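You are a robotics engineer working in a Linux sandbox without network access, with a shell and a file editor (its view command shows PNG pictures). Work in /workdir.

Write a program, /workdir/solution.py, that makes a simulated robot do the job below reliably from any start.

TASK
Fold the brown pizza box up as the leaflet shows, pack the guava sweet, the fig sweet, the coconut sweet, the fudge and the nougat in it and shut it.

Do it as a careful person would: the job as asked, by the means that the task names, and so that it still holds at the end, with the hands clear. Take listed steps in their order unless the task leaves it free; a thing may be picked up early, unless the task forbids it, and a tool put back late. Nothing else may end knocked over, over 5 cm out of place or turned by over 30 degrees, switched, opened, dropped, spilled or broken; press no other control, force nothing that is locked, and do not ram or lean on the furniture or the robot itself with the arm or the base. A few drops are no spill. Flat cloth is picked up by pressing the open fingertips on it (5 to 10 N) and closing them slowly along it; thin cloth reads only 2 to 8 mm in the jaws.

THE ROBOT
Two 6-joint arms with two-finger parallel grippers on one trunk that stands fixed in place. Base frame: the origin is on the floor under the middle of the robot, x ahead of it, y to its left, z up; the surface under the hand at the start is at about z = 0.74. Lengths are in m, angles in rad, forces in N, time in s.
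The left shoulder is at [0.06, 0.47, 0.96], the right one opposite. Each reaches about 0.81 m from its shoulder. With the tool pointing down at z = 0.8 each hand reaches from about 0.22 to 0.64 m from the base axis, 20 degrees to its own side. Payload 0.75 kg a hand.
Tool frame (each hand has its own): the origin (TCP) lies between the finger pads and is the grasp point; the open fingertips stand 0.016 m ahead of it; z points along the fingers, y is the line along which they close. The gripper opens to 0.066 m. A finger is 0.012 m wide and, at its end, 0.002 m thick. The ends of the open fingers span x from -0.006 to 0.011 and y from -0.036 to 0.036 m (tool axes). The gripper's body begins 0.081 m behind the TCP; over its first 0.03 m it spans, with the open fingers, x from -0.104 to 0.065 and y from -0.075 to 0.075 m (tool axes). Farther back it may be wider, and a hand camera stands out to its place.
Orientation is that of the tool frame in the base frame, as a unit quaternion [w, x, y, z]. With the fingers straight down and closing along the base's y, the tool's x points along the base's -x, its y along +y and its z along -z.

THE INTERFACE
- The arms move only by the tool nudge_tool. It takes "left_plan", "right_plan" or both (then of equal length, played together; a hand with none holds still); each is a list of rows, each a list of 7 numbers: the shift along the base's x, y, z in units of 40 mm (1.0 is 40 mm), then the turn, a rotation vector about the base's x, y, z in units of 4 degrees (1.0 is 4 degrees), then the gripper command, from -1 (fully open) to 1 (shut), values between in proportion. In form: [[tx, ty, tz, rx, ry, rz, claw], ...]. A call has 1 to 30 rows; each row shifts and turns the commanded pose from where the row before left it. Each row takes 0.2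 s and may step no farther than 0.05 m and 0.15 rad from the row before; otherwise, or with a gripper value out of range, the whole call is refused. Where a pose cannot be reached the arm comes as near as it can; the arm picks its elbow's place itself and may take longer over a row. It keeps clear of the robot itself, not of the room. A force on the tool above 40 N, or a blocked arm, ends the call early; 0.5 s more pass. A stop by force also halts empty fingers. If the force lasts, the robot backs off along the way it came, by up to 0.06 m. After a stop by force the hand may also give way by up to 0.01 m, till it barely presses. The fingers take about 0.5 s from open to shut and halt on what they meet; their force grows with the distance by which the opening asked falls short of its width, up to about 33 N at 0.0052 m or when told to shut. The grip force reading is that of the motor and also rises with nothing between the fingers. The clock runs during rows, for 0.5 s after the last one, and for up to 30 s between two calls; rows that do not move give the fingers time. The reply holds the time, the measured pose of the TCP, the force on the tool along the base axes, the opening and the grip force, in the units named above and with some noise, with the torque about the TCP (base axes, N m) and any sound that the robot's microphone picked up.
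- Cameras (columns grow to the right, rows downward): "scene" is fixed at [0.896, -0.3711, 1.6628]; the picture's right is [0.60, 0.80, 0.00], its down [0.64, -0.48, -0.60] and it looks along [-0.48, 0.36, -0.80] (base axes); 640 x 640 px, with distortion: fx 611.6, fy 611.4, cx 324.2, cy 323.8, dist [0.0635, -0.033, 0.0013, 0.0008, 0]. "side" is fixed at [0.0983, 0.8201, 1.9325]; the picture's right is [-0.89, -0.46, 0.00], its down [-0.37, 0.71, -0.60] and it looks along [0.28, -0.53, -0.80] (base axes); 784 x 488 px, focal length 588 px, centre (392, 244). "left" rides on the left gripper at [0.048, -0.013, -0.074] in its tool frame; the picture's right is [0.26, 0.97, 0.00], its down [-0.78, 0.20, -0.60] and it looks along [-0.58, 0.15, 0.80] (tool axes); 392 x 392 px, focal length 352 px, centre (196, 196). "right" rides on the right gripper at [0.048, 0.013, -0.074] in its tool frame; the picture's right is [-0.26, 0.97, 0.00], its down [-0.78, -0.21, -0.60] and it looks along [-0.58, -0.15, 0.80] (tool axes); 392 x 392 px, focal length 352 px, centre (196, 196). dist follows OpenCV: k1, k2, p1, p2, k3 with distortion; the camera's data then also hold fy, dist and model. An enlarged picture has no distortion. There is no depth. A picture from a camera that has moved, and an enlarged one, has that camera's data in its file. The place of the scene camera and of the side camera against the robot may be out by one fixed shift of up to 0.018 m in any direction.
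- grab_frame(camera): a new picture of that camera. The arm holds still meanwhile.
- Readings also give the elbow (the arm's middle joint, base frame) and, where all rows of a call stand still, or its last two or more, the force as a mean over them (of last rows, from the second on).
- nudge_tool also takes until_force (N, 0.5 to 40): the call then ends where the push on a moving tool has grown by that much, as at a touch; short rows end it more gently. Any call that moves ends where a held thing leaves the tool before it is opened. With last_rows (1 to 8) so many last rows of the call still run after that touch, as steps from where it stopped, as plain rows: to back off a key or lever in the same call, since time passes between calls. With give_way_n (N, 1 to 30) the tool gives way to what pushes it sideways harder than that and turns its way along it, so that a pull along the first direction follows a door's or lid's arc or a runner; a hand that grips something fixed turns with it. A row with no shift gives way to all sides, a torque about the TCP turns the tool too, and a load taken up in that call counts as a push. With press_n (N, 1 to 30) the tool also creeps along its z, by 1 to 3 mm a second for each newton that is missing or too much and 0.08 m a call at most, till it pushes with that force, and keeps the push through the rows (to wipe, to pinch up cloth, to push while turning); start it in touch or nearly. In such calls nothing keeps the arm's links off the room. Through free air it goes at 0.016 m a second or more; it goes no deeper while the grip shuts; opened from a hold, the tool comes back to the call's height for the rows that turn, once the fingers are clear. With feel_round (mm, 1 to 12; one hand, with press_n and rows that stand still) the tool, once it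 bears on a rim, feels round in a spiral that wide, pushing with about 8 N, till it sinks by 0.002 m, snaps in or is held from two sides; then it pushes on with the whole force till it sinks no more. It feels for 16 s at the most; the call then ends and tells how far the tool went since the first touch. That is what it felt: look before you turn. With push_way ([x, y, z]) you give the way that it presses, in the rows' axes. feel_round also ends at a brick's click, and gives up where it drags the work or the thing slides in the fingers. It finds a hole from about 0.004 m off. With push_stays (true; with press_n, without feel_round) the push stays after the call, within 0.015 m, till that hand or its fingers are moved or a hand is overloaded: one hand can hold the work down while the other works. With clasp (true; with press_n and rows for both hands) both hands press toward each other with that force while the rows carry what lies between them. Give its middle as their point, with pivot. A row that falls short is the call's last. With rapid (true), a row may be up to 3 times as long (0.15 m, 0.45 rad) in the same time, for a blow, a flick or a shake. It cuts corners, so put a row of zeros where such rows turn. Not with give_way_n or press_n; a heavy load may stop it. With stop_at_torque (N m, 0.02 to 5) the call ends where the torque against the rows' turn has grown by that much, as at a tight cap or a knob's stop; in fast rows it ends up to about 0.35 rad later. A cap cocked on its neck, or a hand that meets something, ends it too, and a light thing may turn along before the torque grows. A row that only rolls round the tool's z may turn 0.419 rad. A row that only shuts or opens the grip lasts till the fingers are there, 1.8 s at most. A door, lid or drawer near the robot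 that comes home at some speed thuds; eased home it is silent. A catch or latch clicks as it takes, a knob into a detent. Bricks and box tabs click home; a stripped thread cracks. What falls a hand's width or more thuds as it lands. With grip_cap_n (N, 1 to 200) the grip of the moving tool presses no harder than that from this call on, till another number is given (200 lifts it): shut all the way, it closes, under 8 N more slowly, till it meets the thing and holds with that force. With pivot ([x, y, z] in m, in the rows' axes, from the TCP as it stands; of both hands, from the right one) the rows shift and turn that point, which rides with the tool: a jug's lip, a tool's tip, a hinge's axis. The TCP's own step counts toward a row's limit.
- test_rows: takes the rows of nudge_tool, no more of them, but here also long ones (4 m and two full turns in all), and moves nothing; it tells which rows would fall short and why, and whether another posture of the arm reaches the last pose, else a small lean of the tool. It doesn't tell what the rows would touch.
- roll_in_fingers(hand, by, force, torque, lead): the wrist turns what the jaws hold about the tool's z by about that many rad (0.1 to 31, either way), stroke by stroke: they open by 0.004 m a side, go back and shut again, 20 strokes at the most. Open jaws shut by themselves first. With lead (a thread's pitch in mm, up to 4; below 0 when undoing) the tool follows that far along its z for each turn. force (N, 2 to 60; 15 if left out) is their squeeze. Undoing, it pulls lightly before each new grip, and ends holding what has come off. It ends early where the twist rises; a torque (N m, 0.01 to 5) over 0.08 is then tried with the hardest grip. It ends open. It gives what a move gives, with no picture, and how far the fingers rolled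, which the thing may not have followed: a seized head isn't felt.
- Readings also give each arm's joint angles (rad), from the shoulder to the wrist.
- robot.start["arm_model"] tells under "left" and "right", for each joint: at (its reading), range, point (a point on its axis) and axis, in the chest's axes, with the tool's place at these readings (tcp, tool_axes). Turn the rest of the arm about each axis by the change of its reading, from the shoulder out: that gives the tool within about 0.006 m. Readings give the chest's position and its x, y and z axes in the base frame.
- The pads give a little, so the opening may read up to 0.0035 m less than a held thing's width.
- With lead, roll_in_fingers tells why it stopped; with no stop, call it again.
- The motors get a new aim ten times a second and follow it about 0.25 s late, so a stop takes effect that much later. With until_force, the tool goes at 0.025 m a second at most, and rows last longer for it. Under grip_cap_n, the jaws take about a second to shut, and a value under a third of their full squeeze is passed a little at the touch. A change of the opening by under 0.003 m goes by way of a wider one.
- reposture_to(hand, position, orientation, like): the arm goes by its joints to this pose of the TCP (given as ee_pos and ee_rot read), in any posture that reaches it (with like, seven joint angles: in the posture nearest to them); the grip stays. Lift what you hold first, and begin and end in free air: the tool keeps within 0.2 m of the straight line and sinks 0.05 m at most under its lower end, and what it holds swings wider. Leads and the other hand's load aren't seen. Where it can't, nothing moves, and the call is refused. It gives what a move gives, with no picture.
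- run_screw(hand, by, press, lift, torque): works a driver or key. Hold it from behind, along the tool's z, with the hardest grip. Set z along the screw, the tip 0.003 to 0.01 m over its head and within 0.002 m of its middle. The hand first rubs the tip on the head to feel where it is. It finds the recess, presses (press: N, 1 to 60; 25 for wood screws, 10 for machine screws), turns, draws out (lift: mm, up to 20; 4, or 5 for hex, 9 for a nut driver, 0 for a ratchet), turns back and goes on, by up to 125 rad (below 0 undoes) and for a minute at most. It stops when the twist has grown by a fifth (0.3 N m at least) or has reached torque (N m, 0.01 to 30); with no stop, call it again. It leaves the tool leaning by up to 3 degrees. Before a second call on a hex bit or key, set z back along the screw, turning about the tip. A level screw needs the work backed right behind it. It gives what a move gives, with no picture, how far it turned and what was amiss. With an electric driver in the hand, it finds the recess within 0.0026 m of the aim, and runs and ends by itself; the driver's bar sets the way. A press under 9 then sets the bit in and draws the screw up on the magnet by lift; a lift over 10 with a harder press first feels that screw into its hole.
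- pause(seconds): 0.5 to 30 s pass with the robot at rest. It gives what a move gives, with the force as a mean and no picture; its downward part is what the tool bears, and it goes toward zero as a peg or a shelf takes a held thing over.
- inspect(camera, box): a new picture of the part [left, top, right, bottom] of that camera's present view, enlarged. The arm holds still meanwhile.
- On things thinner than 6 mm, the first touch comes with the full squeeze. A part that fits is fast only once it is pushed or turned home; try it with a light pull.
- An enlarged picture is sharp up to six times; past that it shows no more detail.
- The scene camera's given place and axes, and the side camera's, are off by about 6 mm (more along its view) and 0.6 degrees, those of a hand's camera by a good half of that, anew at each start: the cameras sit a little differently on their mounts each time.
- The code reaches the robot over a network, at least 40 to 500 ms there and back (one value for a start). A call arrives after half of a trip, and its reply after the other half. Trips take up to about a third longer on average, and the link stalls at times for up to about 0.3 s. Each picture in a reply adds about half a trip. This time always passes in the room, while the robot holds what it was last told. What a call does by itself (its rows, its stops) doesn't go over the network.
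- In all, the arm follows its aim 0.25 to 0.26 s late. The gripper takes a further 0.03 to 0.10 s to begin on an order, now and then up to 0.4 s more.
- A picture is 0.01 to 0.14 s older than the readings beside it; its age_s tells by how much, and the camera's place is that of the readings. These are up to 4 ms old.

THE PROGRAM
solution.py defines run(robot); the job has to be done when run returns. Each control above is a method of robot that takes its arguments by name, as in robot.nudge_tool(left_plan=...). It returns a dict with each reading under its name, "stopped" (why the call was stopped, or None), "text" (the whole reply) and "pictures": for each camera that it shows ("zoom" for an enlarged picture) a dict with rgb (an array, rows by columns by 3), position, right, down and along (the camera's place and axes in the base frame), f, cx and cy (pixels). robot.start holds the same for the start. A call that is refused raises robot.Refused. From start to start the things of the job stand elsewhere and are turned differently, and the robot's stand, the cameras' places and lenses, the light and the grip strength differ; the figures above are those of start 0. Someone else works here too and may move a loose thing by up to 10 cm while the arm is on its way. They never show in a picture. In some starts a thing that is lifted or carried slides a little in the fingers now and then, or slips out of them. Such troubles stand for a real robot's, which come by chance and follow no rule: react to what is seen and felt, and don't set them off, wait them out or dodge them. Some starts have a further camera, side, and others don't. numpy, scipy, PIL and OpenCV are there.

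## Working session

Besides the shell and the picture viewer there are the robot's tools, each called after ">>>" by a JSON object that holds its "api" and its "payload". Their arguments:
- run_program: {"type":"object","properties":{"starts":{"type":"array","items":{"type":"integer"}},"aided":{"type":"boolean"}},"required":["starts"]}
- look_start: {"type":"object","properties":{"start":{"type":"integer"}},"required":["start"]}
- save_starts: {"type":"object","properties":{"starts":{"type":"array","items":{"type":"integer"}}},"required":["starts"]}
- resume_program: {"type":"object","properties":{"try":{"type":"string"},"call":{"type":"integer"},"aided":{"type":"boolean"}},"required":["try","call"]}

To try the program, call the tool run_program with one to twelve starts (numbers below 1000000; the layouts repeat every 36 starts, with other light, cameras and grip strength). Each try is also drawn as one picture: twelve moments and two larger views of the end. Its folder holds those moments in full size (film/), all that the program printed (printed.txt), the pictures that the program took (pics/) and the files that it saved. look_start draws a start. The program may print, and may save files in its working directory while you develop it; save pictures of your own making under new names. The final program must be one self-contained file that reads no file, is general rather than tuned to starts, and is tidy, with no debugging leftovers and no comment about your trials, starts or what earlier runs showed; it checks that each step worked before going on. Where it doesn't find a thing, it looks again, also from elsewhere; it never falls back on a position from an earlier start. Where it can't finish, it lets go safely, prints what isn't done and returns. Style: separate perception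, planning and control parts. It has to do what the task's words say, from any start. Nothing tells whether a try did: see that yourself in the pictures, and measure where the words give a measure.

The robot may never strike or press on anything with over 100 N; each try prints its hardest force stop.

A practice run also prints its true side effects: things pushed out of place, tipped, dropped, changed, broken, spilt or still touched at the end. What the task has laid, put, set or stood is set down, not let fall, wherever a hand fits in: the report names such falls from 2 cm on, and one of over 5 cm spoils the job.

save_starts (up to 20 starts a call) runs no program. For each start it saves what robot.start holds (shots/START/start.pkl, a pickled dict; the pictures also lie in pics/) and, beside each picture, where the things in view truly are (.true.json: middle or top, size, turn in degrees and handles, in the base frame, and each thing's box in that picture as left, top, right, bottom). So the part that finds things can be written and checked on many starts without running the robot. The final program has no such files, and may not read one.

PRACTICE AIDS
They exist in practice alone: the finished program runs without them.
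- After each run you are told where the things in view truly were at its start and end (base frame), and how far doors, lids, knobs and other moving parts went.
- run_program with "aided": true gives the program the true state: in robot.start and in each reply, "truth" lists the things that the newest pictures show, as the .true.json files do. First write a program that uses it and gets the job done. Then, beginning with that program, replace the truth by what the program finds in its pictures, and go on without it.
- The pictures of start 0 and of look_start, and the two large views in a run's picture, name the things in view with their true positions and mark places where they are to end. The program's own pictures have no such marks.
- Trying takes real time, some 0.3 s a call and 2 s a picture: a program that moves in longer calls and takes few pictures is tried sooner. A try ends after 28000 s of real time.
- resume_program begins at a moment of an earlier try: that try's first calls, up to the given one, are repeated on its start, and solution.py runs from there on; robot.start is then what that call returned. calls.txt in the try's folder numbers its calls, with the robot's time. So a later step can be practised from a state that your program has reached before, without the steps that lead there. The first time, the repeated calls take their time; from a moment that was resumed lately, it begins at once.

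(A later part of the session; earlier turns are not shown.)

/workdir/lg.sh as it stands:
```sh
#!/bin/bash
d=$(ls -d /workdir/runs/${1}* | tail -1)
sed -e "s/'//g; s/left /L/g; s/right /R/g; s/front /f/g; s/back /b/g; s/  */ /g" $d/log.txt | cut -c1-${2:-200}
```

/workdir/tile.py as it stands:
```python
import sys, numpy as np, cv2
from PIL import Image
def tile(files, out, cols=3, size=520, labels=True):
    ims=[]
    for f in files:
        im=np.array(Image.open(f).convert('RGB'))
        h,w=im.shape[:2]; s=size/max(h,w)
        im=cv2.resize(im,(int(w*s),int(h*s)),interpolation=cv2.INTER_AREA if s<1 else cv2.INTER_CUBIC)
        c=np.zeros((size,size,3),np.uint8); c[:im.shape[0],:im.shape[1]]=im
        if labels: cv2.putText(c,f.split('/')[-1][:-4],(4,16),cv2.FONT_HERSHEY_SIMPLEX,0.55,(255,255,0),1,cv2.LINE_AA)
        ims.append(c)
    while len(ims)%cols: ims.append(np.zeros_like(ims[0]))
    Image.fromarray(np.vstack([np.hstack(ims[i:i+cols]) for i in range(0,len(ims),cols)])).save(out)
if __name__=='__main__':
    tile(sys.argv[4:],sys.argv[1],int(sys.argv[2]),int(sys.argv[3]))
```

```bash
cd /workdir; cat src/d_plan.py src/e_control.py
```

```text
# ---------------------------------------------------------------- planning

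TIP = np.array([3.1, 0, 16.2]) * MM
WRIST = 0.216
NO_PUSH = np.zeros(3)
SHOULDERS = {'left': np.array([0.06, 0.47, 0.96]), 'right': np.array([0.06, -0.47, 0.96])}


class Pose:
    """Where the middle between the fingertips is to be, the tool's axes, the opening, and the push of a tip."""

    def __init__(self, tip, axes, gap=OPEN, push=NO_PUSH, finger=0):
        self.tip, self.axes, self.gap, self.push, self.finger = np.array(tip, float), axes, gap, np.array(push, float), finger

    @staticmethod
    def at(point, axes, gap=OPEN, finger=0, push=0.0, jaws=None):
        """The pose with the lowest point of one finger's tip (-1 or 1; 0 for both) at a point."""
        tip = point - axes[:, 1] * finger * gap / 2 + UP * 4.8 * MM * abs(axes[2, 0])
        return Pose(tip, axes, gap if jaws is None else jaws, -UP * push, finger * gap / 2)

    def but(self, **changes):
        return Pose(**{**vars(self), **changes})

    def raised(self, by):
        return self.but(tip=self.tip + UP * by, push=NO_PUSH)

    def tool(self):
        return self.tip - self.axes @ TIP, self.axes

    def towards(self, other, step=0.025):
        """Even steps from this pose to another."""
        w = turn_of(other.axes @ self.axes.T)
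        count = 1 + int(max(np.linalg.norm(other.tip - self.tip) / step, np.linalg.norm(w) / 0.12,
                            np.linalg.norm(other.push - self.push) / 6))
        return [Pose(self.tip + (other.tip - self.tip) * u, turn(w * u) @ self.axes, self.gap + (other.gap - self.gap) * u,
                     self.push + (other.push - self.push) * u, other.finger) for u in np.arange(1, count + 1) / count]


def through(start, poses, step=0.025):
    """A path along straight lines from one pose through others."""
    path = []
    for pose in poses:
        path += start.towards(pose, step)
        start = pose
    return path


def leaning(box, hand, lean, close):
    """Tool axes for a hand that leans back by these degrees along the box's x and y and closes along a line of the box.

    Of the two ways round, it is the one with the camera towards the hand's own shoulder."""
    axes = tool_frame(-box.way(*np.tan(np.array(lean) * DEG), 1), box.way(*close, 0))
    return axes * [-1, -1, 1] if axes[:, 0] @ (SHOULDERS[hand] - [0.4, 0, 0.96]) < 0 else axes


def rolled(axes, out, degrees):
    """Tool axes turned so that the finger on the side `out` rises."""
    return turn(cross(out, UP) * degrees * DEG) @ axes


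def finger_on(axes, way):
    return 1 if axes[:, 1] @ way > 0 else -1


def finger_outline(gap, fingers):
    """Points along the edges of these fingers, from the middle between the tips, in tool axes."""
    ends = np.array([[(7.9, 0.6, 16.2), (23.8, 0.6, -53)], [(-1.7, 0.6, 16.2), (-16.3, 0.6, -53)],
                     [(7.9, 1.5, 16.2), (23.8, 25.9, -53)], [(-1.7, 1.5, 16.2), (-16.3, 25.9, -53)]]) * MM
    points = np.concatenate([np.linspace(a, b, 60) for a, b in ends]) + [0, gap / 2, 0]
    return np.concatenate([points * [1, finger, 1] for finger in fingers]) - TIP


def against(box, name, spot, axes, gap=0.0, fingers=(-1, 1), force=0.0):
    """The pose in which fingers bear on a panel's outer face, with their tip at a spot of it (mm on the flat blank)."""
    index = NAMES.index(name)
    R, t = (part[index] for part in box.frames())
    finger = np.mean(fingers) * gap / 2
    tip = R @ (np.array([*spot, 0]) * MM) + t - axes[:, 1] * finger
    points = (tip + finger_outline(gap, fingers) @ axes.T - t) @ R
    over = SHEET.panel_at(points[:, :2]) == index
    depth = max(points[over, 2].max(initial=0.0), 0.0) + CARD / 2
    return Pose(tip - R[:, 2] * depth, axes, gap, R[:, 2] * force, finger)


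YIELD, SET = 13.0, 0.6


def set_after(degrees):
    """The angle that a crease keeps after it was bent this far."""
    return SET * max(degrees - YIELD, 0)


def bend_for(degrees):
    return YIELD + degrees / SET


def moment(length, degrees, rest):
    """What a crease of this length (mm) pushes back with, in N m, when it is bent from the angle it rests at."""
    return 2.1e-5 * length * max(degrees - max(rest, set_after(degrees)), 0)


class Flap:
    """A panel that is bent up from the table, and the place along its crease where a finger meets it (all in mm)."""

    def __init__(self, name, along, last=None):
        _, crease, out, outline = PANELS[name]
        self.name, self.last, self.out = name, last or name, np.array(out, float)
        self.crease = np.where(self.out == 0, along, crease)
        self.length = np.ptp(np.array(outline) @ self.out[::-1])
        self.width = next(w for w in np.arange(60, 0, -0.25)
                          if SHEET.panel_at((self.crease + self.out * w) * MM) == NAMES.index(self.last))

    def at(self, box, out, z):
        return box.point(*(self.crease + self.out * out), z)

    def edge(self, box):
        """How far out from the crease and how high above the table the lower side of the free edge is."""
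        corner = np.array([[*(self.crease + self.out * self.width), -1.5]]) * MM
        corner = box.local(box.place([NAMES.index(self.last)], corner)[0])
        return (corner[:2] - self.crease) @ self.out, corner[2]


def pinch_path(box, flap, axes, inside, roll):
    """One tip presses inside the crease, the other closes on the edge and lifts it as the hand rolls."""
    out, span, press = box.way(*flap.out, 0), (inside + flap.edge(box)[0]) * MM, 18

    def pose(z, degrees, gap, push=0.0, jaws=None):
        return Pose.at(flap.at(box, -inside, z), rolled(axes, out, degrees), gap, -finger_on(axes, out), push, jaws)

    wide, tight = min(span + 0.008, OPEN), span - 0.006
    down = through(pose(10, -3, wide), [pose(5, -3, wide), pose(3, -3, wide, press)])
    squeeze = [pose(3, -3, span + 0.001, press, tight)] * 5
    lift = [pose(3, degrees, span - 0.003 * (degrees / 30) ** 2, press, tight) for degrees in np.linspace(-3, roll, 5)[1:]]
    away = [lift[-1], lift[-1].but(push=lift[-1].push / 2), lift[-1].raised(0.002), lift[-1].raised(0.02)]
    return [pose(10, -3, wide)] + down + squeeze + lift + away


def bend_path(box, flap, axes, angles, rest):
    """A finger's pad follows the edge of a flap up, and its tip then presses the flap over."""
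    out, path = box.way(*flap.out, 0), []
    first_bite = np.clip(flap.edge(box)[1] - 1.5, 0, 10)
    for degrees in angles:
        c, s = np.cos(degrees * DEG), np.sin(degrees * DEG)
        along, outer = out * c + UP * s, out * s - UP * c
        bite = np.interp(degrees, [40, 85], [first_bite, 11])
        point = flap.at(box, np.interp(degrees, [35, 60], [-1.5, 0.6]), 1.5) + (along * flap.width + outer * 1.5 - (UP if c > 0 else along) * bite) * MM
        lever = (flap.width - bite * (s if c > 0 else 1)) * MM
        path.append(Pose.at(point, axes, np.interp(degrees, [100, 150], [OPEN, 0.025]), finger_on(axes, out)).but(push=-outer * moment(flap.length, degrees, rest) / lever))
    return path


def ear_path(box, name, hand, angles, rest):
    """A fingertip sweeps an ear round its upright crease, low down so that the side wall stays put."""
    _, (x, y), (_, out), outline = PANELS[name]
    lever, side, path = np.ptp(np.array(outline)[:, 1]) - 17, np.sign(x), []
    for degrees in angles:
        axes = leaning(box, hand, (side * np.interp(degrees, [50, 130], [5, -6]), out * 16), (1, 0))
        outer, gap = finger_on(axes, box.way(side, 0, 0)), np.interp(degrees, [60, 110], [0.05, 0])
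        path.append(against(box.changed({name: degrees * DEG}), name, (side * 107, y + out * lever), axes, gap, (outer,),
                            moment(43, degrees, rest) / lever / MM))
    return path


def lid_at(box, degrees):
    """The box with its back wall and lid raised by these degrees in all, shared as their creases give."""
    back = np.interp(degrees, [0, 140, 180], [0, 80, 90])
    return box.changed({'back wall': back * DEG, 'lid': (degrees - back) * DEG})


def lid_lift_path(box, hand, angles):
    """The fingers hold the lid's flap and raise the lid by it."""
    path = []
    for degrees in angles:
        state = lid_at(box, degrees).changed({'lid flap': max(box['lid flap'], 95 * DEG)})
        tip = state.place([NAMES.index('lid flap')], np.array([[0, 342, 0]]) * MM)[0]
        path.append(Pose(tip, leaning(box, hand, (0, 90 - degrees - state['lid flap'] / DEG), (0, 1)), 0.0))
    return path


def lid_swing_path(box, hand, angles):
    """The shut fingers push the lid up and over from behind."""
    return [against(lid_at(box, degrees), 'lid', (0, np.interp(degrees, [20, 70, 180], [316, 305, 290])),
                    leaning(box, hand, (0, np.interp(degrees, [50, 180], [48, 25])), (1, 0)), force=1.0) for degrees in angles]


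FRONT = ('front wall', 'wall top', 'inner wall')
RAISING = np.array([(4, 5, 12), (18, 9, 18), (40, 11, 21), (66, 11, 22), (90, 12, 22), (90, 35, 29), (90, 48, 30)], float)


def astride(box, hand, y, z, gap, lean, push=0.0):
    """A pose astride the front wall, given by its outer fingertip's place and the opening (mm)."""
    axes = leaning(box, hand, (0, -lean), (0, 1))
    return Pose.at(box.point(0, y, z), axes, gap * MM, finger_on(axes, box.way(0, -1, 0)), push).but(finger=0.0)


def raise_front_path(box, hand):
    """One finger slides under the end of the front wall's strip and raises it; the other then backs the wall."""
    if box['wall top'] + box['inner wall'] > 62 * DEG:
        first = astride(box, hand, -168, 20, 66, 38)
        return [first] + through(first, [astride(box, hand, -118, 24, 66, 38), astride(box, hand, -99, 32, 62, 34)], 0.005)
    flap, axes, path = Flap('wall top', 0, 'inner wall'), leaning(box, hand, (0, -30), (0, 1)), []
    inner = finger_on(axes, box.way(0, 1, 0))
    for place in np.arange(0, len(RAISING) - 0.9, 1 / 4):
        angles = (np.interp(place, np.arange(len(RAISING)), column) * DEG for column in RAISING.T)
        state = box.changed({name: max(angle, box[name]) for name, angle in zip(FRONT, angles)})
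        total = sum(state[name] for name in FRONT) / DEG
        if total < 80:
            along_back = axes[:, 2] * np.cos(19.4 * DEG) - axes[:, 1] * inner * np.sin(19.4 * DEG)
            path.append(Pose(flap.at(box, *flap.edge(state)) + (along_back * 16 - axes[:, 1] * inner * 1.5) * MM, axes, 0.0))
        else:
            pose, gap = against(state, 'inner wall', (0, -180), axes, 0.0, (inner,), 3.0), np.interp(total, [85, 130], [0, 0.052])
            path.append(Pose(pose.tip - axes[:, 1] * inner * gap / 2, axes, gap, pose.push, inner * gap / 2))
    edge_out, edge_z = flap.edge(box)
    low = np.clip(edge_z - 9, 1, box.local(path[0].tip)[2])
    outside, under = (path[0].but(tip=flap.at(box, edge_out + offset, low)) for offset in (7, -9))
    return [outside] + through(outside, [under, path[0]], 0.005) + path[1:]


def roll_in_path(box, hand, start):
    """The fingers go down astride the front wall, which folds the inner wall down between them."""
    return through(start, [astride(box, hand, -99, *values) for values in (
        (38, 46, 27, 3), (33, 40, 18, 7), (24, 36, 8, 8), (12, 35, 0, 8), (7, 35, 0, 5))], 0.004)


def looking_at(hand, target, height, heading, nod=0, tilt=0):
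    """A pose with the tips at a height above the table, whose camera looks at a point.

    The heading counts from straight ahead towards the other arm; a nod makes the view steeper."""
    side = 1 if hand == 'left' else -1
    ahead = turn(UP * -side * heading * DEG)[:, 0]
    axes = turn(cross(UP, ahead) * nod * DEG) @ turn(ahead * side * tilt * DEG) @ tool_frame(-UP, cross(UP, ahead))
    eye, along = axes @ (np.array([0.048, -side * 0.013, -0.074]) - TIP), axes @ [-0.58, side * 0.15, 0.8]
    return Pose(target - eye - along * (TABLE + height + eye[2] - target[2]) / -along[2], axes)


# place on the blank's front half and on its lid half (mm); height, heading, nod, tilt
SURVEY = [((0, -60), (0, 230), 0.17, 50, 15, 0), ((-90, -130), (-70, 280), 0.16, 0, 0, 18),
          ((80, -110), (80, 270), 0.14, 130, 10, -15), ((-90, -110), (-80, 150), 0.10, 90, 22, 15),
          ((90, 40), (90, 130), 0.11, 90, -15, -20), ((-60, -150), (-40, 320), 0.09, 20, 10, -18),
          ((-70, 20), (-70, 140), 0.09, 70, -10, 22), ((70, -120), (70, 280), 0.08, 100, 0, 0)]


def survey_poses(box, hand):
    """Poses from which a hand sees the flat blank with its joints turned in many ways, each on its own side."""
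    side, poses = 1 if hand == 'left' else -1, []
    middle, in_front = box.point(0, 85, 0)[1], box.way(0, -1, 0)[1] * side > 0
    for front, back, *view in SURVEY:
        x, y = front if in_front else back
        pose = looking_at(hand, box.point(x * -np.sign(box.way(1, 0, 0)[0]), y, 0), *view)
        tip = [np.clip(pose.tip[0], 0.27, 0.42), middle + side * max(side * (pose.tip[1] - middle), 0.14), pose.tip[2]]
        poses.append(pose.but(tip=tip))
    return poses


# ---------------------------------------------------------------- control


class Setback(Exception):
    """A move did not go as planned; the step may be tried again."""


class Slip(Setback):
    """The jaws have lost what they pressed on."""


class Arm:
    """Turns poses into rows, allowing for the joints' errors, friction, sag and softness."""

    FRICTION = np.array([2.5, 16.5, 8.0, 2.5, 4.0, 3.5]) / 1000
    SAG = np.array([0, 2.8, 1.4, 0, 0, 0]) / 1000
    STIFFNESS = np.array([140.0, 210, 230, 60, 110, 30])

    def __init__(self, name, start):
        self.name = name
        self.kinematics = Kinematics(start['arm_model'][name], np.array(start['chest position'], float))
        self.calibration = Calibration(self.kinematics)
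        self.friction = self.FRICTION.copy()
        self.read(start)
        self.restart(self.q - self.SAG * self.kinematics.weight_torques(self.q), OPEN)

    def read(self, reply):
        self.q = self.kinematics.solve(np.array(reply[self.name + '_ee_pos']), from_quat(reply[self.name + '_ee_rot']),
                                       np.array(reply[self.name + '_joint angles'])[JOINTS])[0]
        self.opening, self.grip = reply[self.name + '_finger_gap'], reply[self.name + '_finger_force']
        self.force = np.array(reply.get(self.name + '_mean force', reply[self.name + '_ft_force']))

    def restart(self, commanded, gap):
        """Takes the place where the arm stands as its goal, with these joint angles commanded."""
        self.command, self.aim, self.goal = self.kinematics.pose(commanded), self.q.copy(), self.pose().but(gap=gap)
        self.heading, self.came, self.bias = np.zeros(6), np.zeros(6), np.zeros(6)

    def pose(self):
        p, R = self.kinematics.pose(self.q + self.calibration.joint_errors(self.q))
        return Pose(p + R @ TIP, R, self.opening)

    def joints_along(self, path):
        """The readings at which the hand truly is at each pose, or None if one is out of reach."""
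        q, joints = self.aim + self.calibration.joint_errors(self.aim), []
        for pose in path:
            q, miss = self.kinematics.solve(*pose.tool(), q)
            if miss > 0.001:
                return None
            joints.append(q - self.calibration.joint_errors(q))
        return joints

    def travel(self, start, end, step=0.04):
        """A straight path between two poses on which the hand turns the way its joints allow."""
        first, last = (self.kinematics.reach(*pose.tool())[0] for pose in (start, end))
        count = 1 + int(max(np.linalg.norm(end.tip - start.tip) / step, np.linalg.norm((last - first)[3:]) / 0.14,
                            np.linalg.norm(turn_of(end.axes @ start.axes.T)) / 0.12))
        path = []
        for u in np.arange(1, count) / count:
            pose = Pose(start.tip + (end.tip - start.tip) * u, self.kinematics.pose(first + (last - first) * u)[1],
                        start.gap + (end.gap - start.gap) * u)
            path.append(self.nearest(pose, 0.59))
        return path + [end]

    def nearest(self, pose, reach=0.56):
        """The pose, drawn towards the shoulder until the arm reaches it with something to spare."""
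        wrist = pose.tip - pose.axes[:, 2] * WRIST - SHOULDERS[self.name]
        return pose.but(tip=pose.tip - unit(wrist * [1, 1, 0]) * max(np.linalg.norm(wrist) - reach, 0))

    def rows(self, path, joints):
        rows = []
        for pose, q in zip(path, joints):
            self.heading = np.clip(self.heading + (q - self.aim) / 0.0015, -1, 1)
            self.aim, self.goal = q, pose
            rows += self.rows_to_aim()
        return rows

    def rows_to_aim(self):
        p, R, points, axes = self.kinematics.chain(self.aim)
        torques = np.cross(axes, p + R @ (TIP + [0, self.goal.finger, 0]) - points) @ self.goal.push
        p, R = self.kinematics.pose(self.aim - self.SAG * self.kinematics.weight_torques(self.aim)
                                    + self.friction * self.heading + self.bias + torques / self.STIFFNESS)
        shift, w = p - self.command[0], turn_of(R @ self.command[1].T)
        self.command = p, R
        count = 1 + int(max(np.linalg.norm(shift) / 0.049, np.linalg.norm(w) / 0.148))
        claw = np.clip(1 - 2 * self.goal.gap / OPEN, -1, 1)
        return [[float(v) for v in np.r_[shift / count / 0.04, w / count / (4 * DEG), claw]]] * count

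    def rest(self):
        """Rows that take the allowance for friction away again, so that the joints do not creep on."""
        self.came, self.heading = self.heading, np.zeros(6)
        return self.rows_to_aim()

    def learn(self):
        """Learns from where the arm has come to rest in free air; tells whether it is close to its goal."""
        error = self.aim - self.q
        off = np.abs(error) > np.array([0.7, 0.8, 1.2, 4, 3, 4]) / 1000
        lesson = error * off * (np.abs(self.came) > 0.9)
        self.bias += 0.6 * lesson
        self.friction = np.clip(self.friction + 0.3 * lesson * self.came, 0.5 * self.FRICTION, 1.4 * self.FRICTION)
        close = np.linalg.norm(self.goal.tip - self.pose().tip) < 0.0015 and np.abs(error).max() < 0.012
        self.heading = np.sign(error) * off * (not close)
        return close


class Hands:
    """Moves the two arms and takes their pictures."""

    def __init__(self, robot):
        self.robot, self.heard = robot, ''
        self.arms = {name: Arm(name, robot.start) for name in ('left', 'right')}

    def take(self, reply):
        for arm in self.arms.values():
            arm.read(reply)
        self.heard += reply['text']
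        if 'held thing' in (reply['stopped'] or ''):
            for arm in self.arms.values():
                arm.command = arm.kinematics.pose(arm.q)
            raise Slip(reply['stopped'])
        if reply['stopped'] or 'out of reach' in reply['text']:
            for arm in self.arms.values():
                arm.restart(arm.q, arm.goal.gap)
            raise Setback(reply['stopped'] or 'a hand fell short')

    def regain(self, rise):
        """Lifts both hands off what they touch and makes their commanded poses known again."""
        for arm in self.arms.values():
            arm.restart(arm.kinematics.solve(*arm.command, arm.q)[0], arm.goal.gap)
        for _ in range(3):
            try:
                self.play({arm: through(arm.goal, [arm.goal.raised(rise).but(gap=min(arm.opening + 0.004, OPEN))], 0.012)
                           for arm in self.arms.values()})
                for arm in self.arms.values():
                    p, R = arm.command
                    self.take(self.robot.reposture_to(hand=arm.name, position=p.tolist(), orientation=to_quat(R),
                                                      like=np.insert(arm.q, 2, 0).tolist()))
                return
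            except (Setback, self.robot.Refused):
                rise /= 2
        raise Setback('the hands are stuck')

    def send(self, plans, **options):
        count = max(len(rows) for rows in plans.values())
        plans = {arm.name + '_plan': rows + [[0.0] * 6 + rows[-1][6:]] * (count - len(rows)) for arm, rows in plans.items()}
        for first in range(0, count, 30):
            self.take(self.robot.nudge_tool(**{key: rows[first:first + 30] for key, rows in plans.items()}, **options))

    def play(self, paths, wait=2, **options):
        """Runs a path of poses for each of these arms at the same time."""
        joints, plans = {arm: arm.joints_along(path) for arm, path in paths.items()}, {}
        if None in joints.values():
            raise Setback('out of reach')
        for arm, path in paths.items():
            rows = arm.rows(path, joints[arm]) or arm.rows_to_aim()
            plans[arm] = rows + ([[0.0] * 6 + rows[-1][6:]] * wait + arm.rest() if wait else [])
        self.send(plans, **options)

    def persist(self, arm, path, **options):
        """Runs a path in short parts, and goes on where card shifts between the jaws."""
        for first in range(0, len(path), 3):
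            paths = {arm: path[first:first + 3]}
            for _ in range(3):
                try:
                    self.play(paths, wait=0, **options)
                    break
                except Slip:
                    paths = {each: [] for each in self.arms.values()}

    def move(self, arm, *poses, step=0.025, **options):
        self.play({arm: through(arm.goal, poses, step)}, **options)

    def settle(self, arm):
        for _ in range(2):
            if arm.learn():
                return
            self.play({arm: []})

    def view(self, arm):
        reply = self.robot.grab_frame(camera=arm.name)
        return HandView(reply['pictures'][arm.name], arm.calibration, arm.q, arm.opening)
```

>>> {"api": "resume_program", "payload": {"try": "026_start30", "call": 150, "aided": true}}

```text
start 30: the program ran to its end; ended at 449 s after 77 calls; force stops 0; side effects: none; picture: runs/028_start30/film.png
truly, at the start (base frame, m): brown pizza box middle [0.34, 0.019, 0.741], turned -178.0 degrees; guava sweet middle [0.309, 0.355, 0.753], turned -172.0 degrees; brown pizza box inside top [0.34, 0.017, 0.743], turned -178.0 degrees; fig sweet middle [0.333, 0.448, 0.754], turned -75.0 degrees; coconut sweet middle [0.545, 0.314, 0.751], turned -12.0 degrees; fudge middle [0.355, -0.457, 0.752], turned -75.0 degrees; nougat middle [0.451, -0.381, 0.752], turned -135.0 degrees; brown pizza box inner wall middle [0.335, 0.194, 0.741], turned to 0.0 degrees (shut 90.0, open 0.0); brown pizza box wall top middle [0.336, 0.167, 0.741], turned to -0.0 degrees (shut 90.0, open 0.0); brown pizza box front wall middle [0.337, 0.14, 0.741], turned to -0.0 degrees (shut 90.0, open 0.0); brown pizza box left front ear middle [0.452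, 0.144, 0.741], turned to -0.0 degrees (shut 90.0, open 0.0); brown pizza box back wall middle [0.343, -0.102, 0.741], turned to -0.0 degrees (shut 90.0, open 0.0); brown pizza box lid middle [0.346, -0.217, 0.741], turned to 0.0 degrees (shut 90.0, open 0.0); brown pizza box right back ear middle [0.228, -0.104, 0.741], turned to 0.0 degrees (shut 90.0, open 0.0); brown pizza box right lid wing middle [0.241, -0.223, 0.741], turned to 0.0 degrees (shut 90.0, open 0.0); brown pizza box right front ear middle [0.221, 0.138, 0.741], turned to -0.0 degrees (shut 90.0, open 0.0)
truly, at the end (base frame, m): brown pizza box middle [0.338, 0.049, 0.741], turned 162.0 degrees; guava sweet middle [0.309, 0.355, 0.753], turned -172.0 degrees; brown pizza box inside top [0.338, 0.047, 0.743], turned 162.0 degrees; fig sweet middle [0.333, 0.448, 0.754], turned -75.0 degrees; coconut sweet middle [0.545, 0.314, 0.751], turned -12.0 degrees; fudge middle [0.355, -0.457, 0.752], turned -75.0 degrees; nougat middle [0.451, -0.381, 0.752], turned -135.0 degrees; brown pizza box inner wall middle [0.373, 0.157, 0.798], turned to 66.5 degrees (shut 90.0, open 0.0); brown pizza box wall top middle [0.378, 0.173, 0.78], turned to 28.2 degrees (shut 90.0, open 0.0); brown pizza box right front ear middle [0.307, 0.159, 0.767], turned to 85.7 degrees (shut 90.0, open 0.0); brown pizza box front wall middle [0.373, 0.157, 0.759], turned to 46.2 degrees (shut 90.0, open 0.0); brown pizza box left lid wing middle [0.366, -0.212, 0.747], turned to 0.3 degrees (shut 90.0, open 0.0); brown pizza box left front ear middle [0.429, 0.117, 0.769], turned to 90.6 degrees (shut 90.0, open 0.0); brown pizza box lid middle [0.267, -0.176, 0.747], turned to -1.3 degrees (shut 90.0, open 0.0); brown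 pizza box lid flap middle [0.233, -0.282, 0.75], turned to 0.4 degrees (shut 90.0, open 0.0); brown pizza box right side middle [0.25, 0.077, 0.766], turned to 87.6 degrees (shut 90.0, open 0.0)
truly, parts that move: brown pizza box inner wall turns from 90 (shut) to 0 (open) degrees: 0 at the start, 0 to 113.5 on the way, 66.5 at the end; brown pizza box wall top turns from 90 (shut) to 0 (open) degrees: -0 at the start, -0 to 97.2 on the way, 28.2 at the end; brown pizza box front wall turns from 90 (shut) to 0 (open) degrees: -0 at the start, -0.1 to 90.5 on the way, 46.2 at the end; brown pizza box left front ear turns from 90 (shut) to 0 (open) degrees: -0 at the start, -0 to 96.6 on the way, 90.6 at the end; brown pizza box back wall turns from 90 (shut) to 0 (open) degrees: -0 at the start, -0 to 5.1 on the way, 0.2 at the end; brown pizza box lid turns from 90 (shut) to 0 (open) degrees: 0 at the start, -1.3 to 0 on the way, -1.3 at the end; brown pizza box right back ear turns from 90 (shut) to 0 (open) degrees: 0 at the start, 0 to 85.9 on the way, 85.5 at the end; brown pizza box right lid wing turns from 90 (shut) to 0 (open) degrees: 0 at the start, 0 to 0 on the way, 0 at the end
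```

```bash
cd /workdir; ./lg.sh 028_start30 150; ls runs/028_start30/pics runs/028_start30/film
```

```text
TEXT #153 taken
 pre-roll moved -1.7 1.3 -0.0 agree 126/197 |
 raised 90/42/32 ears 90/90 F [ 3.6 -2.3 6.8] g52.4 y-83 z50
 roll 0 90/61/32 ears 90/90 F [ 1.3 -2.6 4.5] g44.3 y-79 z43
 roll 3 88/88/31 ears 90/89 F [ 2.8 -4.2 4.1] g39.6 y-82 z30
 roll 6 88/97/38 ears 90/90 F [ 4.3 -3.9 5.3] g34.9 y-82 z21
 roll 9 88/97/50 ears 90/90 F [ 2.5 -2.9 3.6] g34.6 y-82 z9
TEXT #162 stopped in row 3 (Lhand): the held thing Lthe tool; the commanded pose is now the measured one
STOPPED #162 stopped in row 3 (Lhand): the held thing Lthe tool; the commanded pose is now the measured one
 roll 12 85/82/48 ears 90/89 F [-1.6 5.2 -0.8] g40.2 y-80 z2
TEXT #164 3.22 times; it has an f, cx and cy of its own
TEXT #165 stops so far: 1
TEXT #165 stopped in row 7 (Lhand): the arm was blocked (hand on something outside); the commanded pose is now the measured one
STOPPED #165 stopped in row 7 (Lhand): the arm was blocked (hand on something outside); the commanded pose is now the measured one
SETBACK fstopped in row 7 (Lhand): the arm was blocked (hand on something o
 regained moved 1.5 3.1 -0.9 agree 38/185 | #170 t352 [374. 14. 741.] 174.0 {inner wall: 33.9, wall top: 53.1, fwall: 49.9, Lfear: 89.3, Rbear: 85.7, 
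 pre-roll moved 3.4 2.9 0.3 agree 25/109 |
 raised 76/53/34 ears 89/89 F [ 6.1 -6.9 3. ] g62.8 y-75 z46
 roll 0 64/51/69 ears 89/89 F [ 3.9 -5.5 0.6] g47.3 y-84 z36
 roll 3 70/25/97 ears 90/92 F [ 5.2 -6.4 9.9] g44.3 y-83 z33
 roll 6 72/20/103 ears 94/95 F [ 8.5 -11.4 19.8] g43.9 y-82 z30
 roll 9 75/19/105 ears 97/96 F [ 5.5 -8.4 19.2] g43.1 y-81 z23
 roll 12 81/17/109 ears 97/91 F [ 8.1 -9.4 19.3] g39.2 y-77 z15
 shut 7 81/20/106 ears 96/89 F [-6. 17. 0.6] g39.0 y-78 z15 False
 shut 5 82/18/109 ears 95/89 F [-7.5 18.1 0.2] g38.2 y-78 z14 False
 shut 9 82/18/110 ears 94/89 F [-4.9 16.6 0.4] g37.4 y-80 z13 False
TEXT #194 stopped in row 5 (Lhand): the arm was blocked; the commanded pose is now the measured one
STOPPED #194 stopped in row 5 (Lhand): the arm was blocked; the commanded pose is now the measured one
SETBACK fstopped in row 5 (Lhand): the arm was blocked; the commanded pose 
 regained moved 0.0 1.9 -0.2 agree 11/96 | #199 t401 [358. 19. 742.] 174.0 {inner wall: 66.5, wall top: 32.6, fwall: 49.9, Lfear: 89.3, Rbear: 85.5, R
MARK f200
 pre-roll moved 1.4 1.0 -0.1 agree 19/115 |
 raised 86/42/66 ears 89/89 F [ 6.4 -6.9 1.9] g64.6 y-76 z45
 roll 0 84/42/66 ears 90/89 F [ 3.9 -7.2 3. ] g44.4 y-84 z39
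 roll 3 84/53/78 ears 90/89 F [ 3.5 -6. 3.2] g38.4 y-86 z27
 roll 6 86/58/86 ears 90/89 F [ 4. -3.9 2.9] g36.6 y-86 z17
 roll 9 86/57/88 ears 90/89 F [ 4.7 -5.6 2.8] g35.8 y-85 z6
 roll 12 81/12/101 ears 90/89 F [ 7.7 -9.3 6.2] g42.5 y-85 z2
 shut 7 76/13/104 ears 90/89 F [-5.2 11.3 -8.8] g41.8 y-89 z3 False
 shut 5 74/14/105 ears 90/88 F [-2.6 7.5 -8.7] g41.5 y-90 z2 False
 shut 9 73/14/105 ears 90/88 F [ -6. 12.9 -10.4] g41.3 y-90 z2 False
FRONT moved 3.5 -2.0 0.7 agree 23/430 | #226 t448 [338. 49. 741.] 162.0 {inner wall: 66.5, wall top: 28.2, fwall: 46.2, Lfear: 90.6, Rbear: 85.5, Rfea
MARK f227
runs/028_start30/film:
00_311s.png
01_328s.png
02_328s.png
03_346s.png
04_367s.png
05_367s.png
06_387s.png
07_387s.png
08_410s.png
09_432s.png
10_432s.png
11_449s.png

runs/028_start30/pics:
183_left.json
183_left.png
186_left.json
186_left.png
199_zoom.json
199_zoom.png
204_left.json
204_left.png
205_right.json
205_right.png
208_left.json
208_left.png
229_zoom.json
229_zoom.png
235_left.json
235_left.png
236_right.json
236_right.png
237_zoom.json
237_zoom.png
241_left.json
241_left.png
261_zoom.json
261_zoom.png
264_left.json
264_left.png
265_right.json
265_right.png
266_zoom.json
266_zoom.png
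```

```bash
cd /workdir; P=runs/028_start30/pics; python3 tile.py v/a.png 3 500 $P/199_zoom.png $P/186_left.png $P/204_left.png $P/229_zoom.png $P/237_zoom.png $P/261_zoom.png
```

```text
(no output)
```

View /workdir/v/a.png

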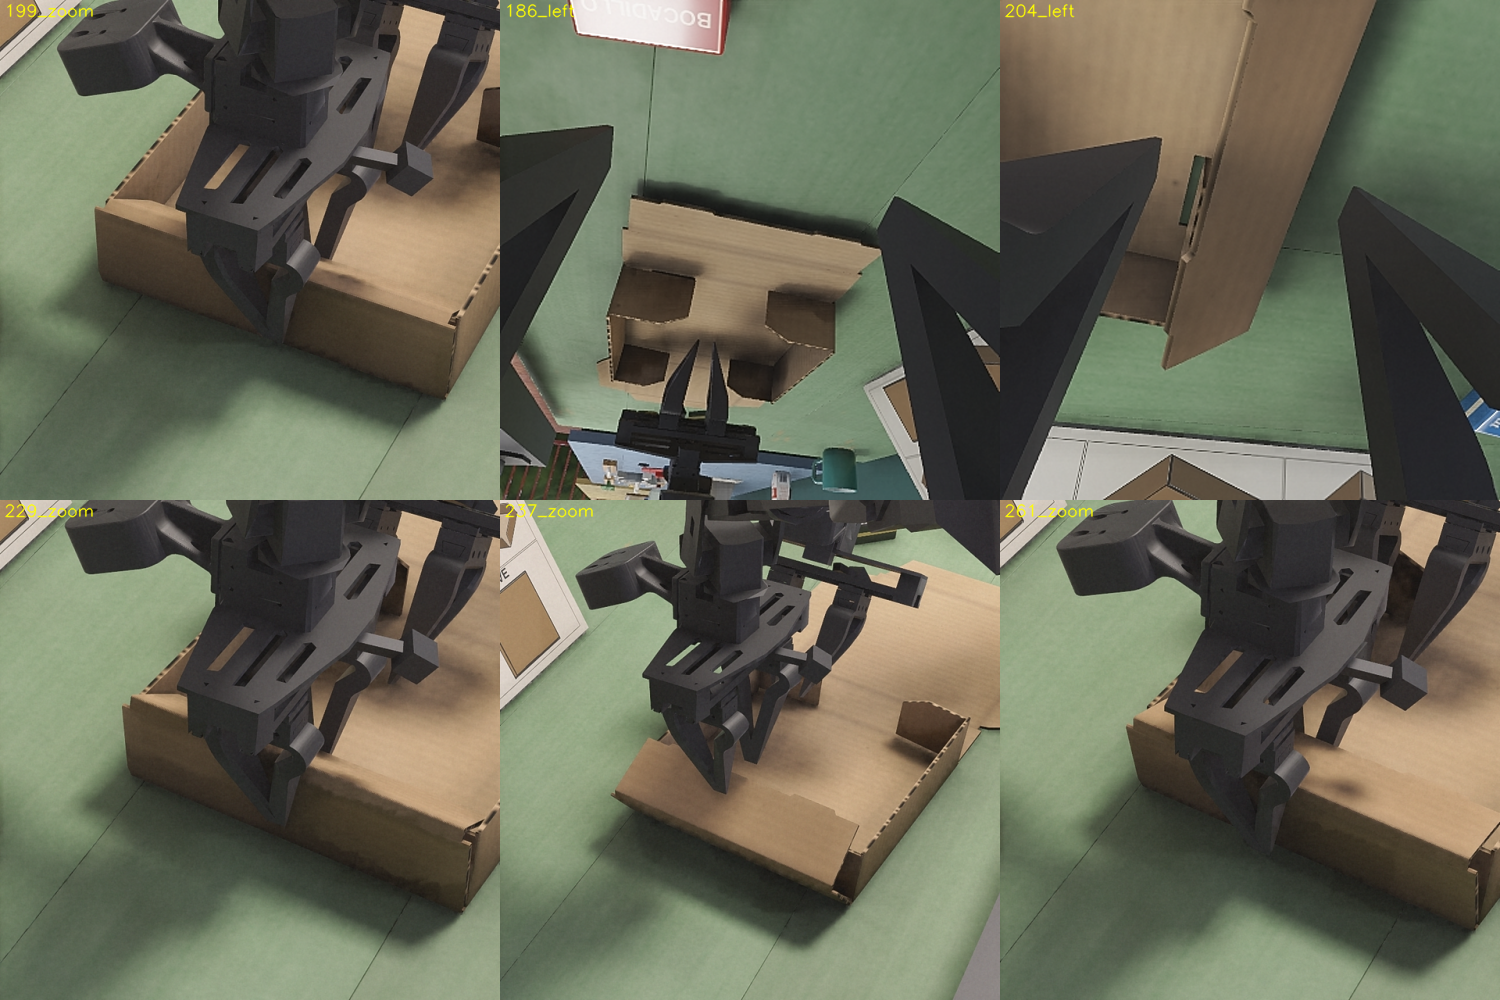

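```bash
cd /workdir; sed -n 150,170p runs/028_start30/calls.txt | cut -c1-250; cat fake.py | head -80
```

```text
150 311.2 s grab_frame
151 316.0 s nudge_tool
152 321.7 s nudge_tool
153 321.9 s grab_frame
154 326.9 s nudge_tool
155 328.4 s nudge_tool
156 329.9 s nudge_tool
157 336.6 s nudge_tool
158 338.4 s nudge_tool
159 340.2 s nudge_tool
160 341.4 s nudge_tool
161 342.7 s nudge_tool
162 344.9 s nudge_tool
163 346.3 s nudge_tool
164 346.5 s inspect
165 348.6 s nudge_tool
166 350.7 s nudge_tool
167 351.6 s reposture_to
168 352.5 s reposture_to
169 352.6 s grab_frame
170 353.1 s grab_frame
"""dry run of solution.py against an ideal kinematic robot (catches crashes and reach problems)"""
import sys,os,pickle,numpy as np
os.makedirs('/tmp/fake',exist_ok=True); src=open('/workdir/solution.py').read(); os.chdir('/tmp/fake')
G={'__name__':'sol'}; exec(compile(src,'solution.py','exec'),G)
G['FAKE']=True; G['Arm'].STIFFNESS=G['Arm'].STIFFNESS*1e6; G['Arm'].FRICTION=G['Arm'].FRICTION*0; G['Arm'].SAG=G['Arm'].SAG*0
from scipy.spatial import cKDTree
def cuboid(lo,hi,step=8):
    g=np.stack(np.meshgrid(*[np.linspace(a,b,int((b-a)/step)+2) for a,b in zip(lo,hi)],indexing='ij'),-1).reshape(-1,3)
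    return g[(np.isclose(g,lo)|np.isclose(g,hi)).any(1)]/1000
def body(h,gap):
    c=-14 if h=='left' else 14; g=gap*500
    parts=dict(rails=cuboid((-30,-75,-100),(30,75,-81)),blob=cuboid((-104,-21,-135),(-30,21,-85)),cube=cuboid((43,c-11,-93),(65,c+11,-71),5),wrist=cuboid((-30,-30,-220),(30,30,-100),12),
      carriage=np.r_[cuboid((-16,g,-81),(24,g+26,-53)),cuboid((-16,-g-26,-81),(24,-g,-53))],finger=(G['finger_outline'](gap,(-1,1))+G['TIP'])[::3])
    return np.concatenate(list(parts.values())),np.concatenate([[k]*len(v) for k,v in parts.items()])
def check(s,worst):
    P={}
    for h in s.K:
        arm=G['JOB'].hands.arms[h]; p,R=s.K[h].pose(s.q[h]+arm.calibration.joint_errors(s.q[h])); pts,names=body(h,s.r[h+'_finger_gap']); P[h]=(p+pts@R.T,names)
    def note(key,d,limit):
        if d<limit and d<worst.get(key,9): worst[key]=d
    d,i=cKDTree(P['left'][0]).query(P['right'][0]); k=d.argmin(); note('hands %s-%s'%(P['left'][1][i[k]],P['right'][1][k]),d[k],0.02)
    R,t=G['JOB'].box.frames()
    for h,(X,names) in P.items():
        d=np.maximum(X[:,0]-0.18,np.maximum(X[:,2]-0.833,0.79-X[:,2])); k=d.argmin(); note('%s %s-platform'%(h,names[k]),d[k],0.012)
        m=names!='finger'; note(h+' body-table',X[m,2].min()-0.74,0.030)
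        note(h+' reach',0.606-np.linalg.norm(s.K[h].chain(s.q[h])[2][4]-G['SHOULDERS'][h]),0.025)
        for n,name in enumerate(G['NAMES']):
            L=(X[m]-t[n])@R[n]; on=G['SHEET'].panel_at(L[:,:2])==n
            if on.any(): k=np.abs(L[on,2]).argmin(); note('%s %s-%s'%(h,names[m][on][k],name),abs(L[on,2][k]),0.008)
class Fake:
    class Refused(Exception): pass
    def __init__(s,k):
        s.start=pickle.load(open(f'/workdir/shots/{k}/start.pkl','rb')); s.r={a:b for a,b in s.start.items()}; s.t=0
        s.K={h:G['Kinematics'](s.start['arm_model'][h],np.array([0,0,.96])) for h in('left','right')}
        s.q={h:np.array(s.start[h+'_joint angles'])[G['JOINTS']] for h in s.K}; s.cmd={h:s.K[h].pose(s.q[h]) for h in s.K}
        if len(sys.argv)>2:
            st=pickle.load(open(f'/workdir/runs/{sys.argv[2]}/state.pkl','rb'))[int(sys.argv[3])]['job']['hands']['arms']
            for h in s.K: s.q[h]=st[h]['aim']; s.cmd[h]=s.K[h].pose(s.q[h])
            old=G['Spy'].resume
            def resume(spy,*a):
                j=old(spy,*a)
                for h,arm in j.hands.arms.items(): arm.command=s.cmd[h]; arm.friction=arm.friction*0; arm.bias=arm.bias*0
                return j
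            G['Spy'].resume=resume
    def out(s,pics={}):
        r=dict(s.r,stopped=None,text='',pictures=pics,time=s.t)
        for h in s.K:
            p,R=s.K[h].pose(s.q[h]); r[h+'_ee_pos']=p; r[h+'_ee_rot']=G['to_quat'](R); r[h+'_joint angles']=np.insert(s.q[h],2,0)
        return r
    def nudge_tool(s,**k):
        worst={}
        for i in range(max(len(k.get(h+'_plan',[])) for h in s.K)):
            if i and hasattr(G.get('JOB'),'box'): check(s,worst)
            for h in [h for h in s.K if h+'_plan' in k]:
                row=k[h+'_plan'][i]
                p,R=s.cmd[h]; s.cmd[h]=(p+np.array(row[:3])*.04,G['turn'](np.array(row[3:6])*4*np.pi/180)@R); q=s.K[h].solve(*s.cmd[h],s.q[h])[0]
                if abs(q[4])<0.2 or np.abs(q-s.q[h]).max()>0.35: G['log']('SING/JUMP',h,(q*100).round())
                s.q[h]=q; s.r[h+'_finger_gap']=(1-row[6])*.033
        now={a:round(b*1000) for a,b in worst.items()}; worst={a:b for a,b in worst.items() if now[a]<getattr(s,'seen',{}).get(a,99)}; s.seen=now
        if worst: G['log']('NEAR',G['SPY'].n+1,{a:round(b*1000) for a,b in worst.items()})
        s.t+=0.7+0.2*max(len(k.get(h+'_plan',[])) for h in s.K); return s.out()
    def grab_frame(s,camera):
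        d=dict(s.start['pictures'][camera]); d['rgb']=d['rgb']*0
        if camera in s.K:
            p0,R0=np.array(s.start[camera+'_ee_pos']),G['from_quat'](s.start[camera+'_ee_rot']); p,R=s.K[camera].pose(s.q[camera])
            d['position']=p+R@R0.T@(d['position']-p0)
            for a in('right','down','along'): d[a]=R@R0.T@d[a]
        s.t+=0.3; return dict(text='',stopped=None,pictures={camera:d})
    def inspect(s,**k): return dict(text='',stopped=None,pictures={})
    def test_rows(s,**k): return dict(text='',stopped=None,pictures={})
    def pause(s,**k): return s.out()
    def reposture_to(s,**k): return s.out()
f=Fake(int(sys.argv[1])); G['Spy'].truth0=pickle.load(open('/workdir/layouts.pkl','rb'))[int(sys.argv[1])]['brown pizza box']
try: G['run'](f)
finally:
    last=''
    for l in open('log.txt'):
        if l.startswith(('NEAR','SING')): print(last[:28].ljust(28),l.strip()[:200]); last=''
        elif 'moved' in l: last=l.split('moved')[0].strip()
    print('time',f.t,'calls',G['SPY'].n)
```

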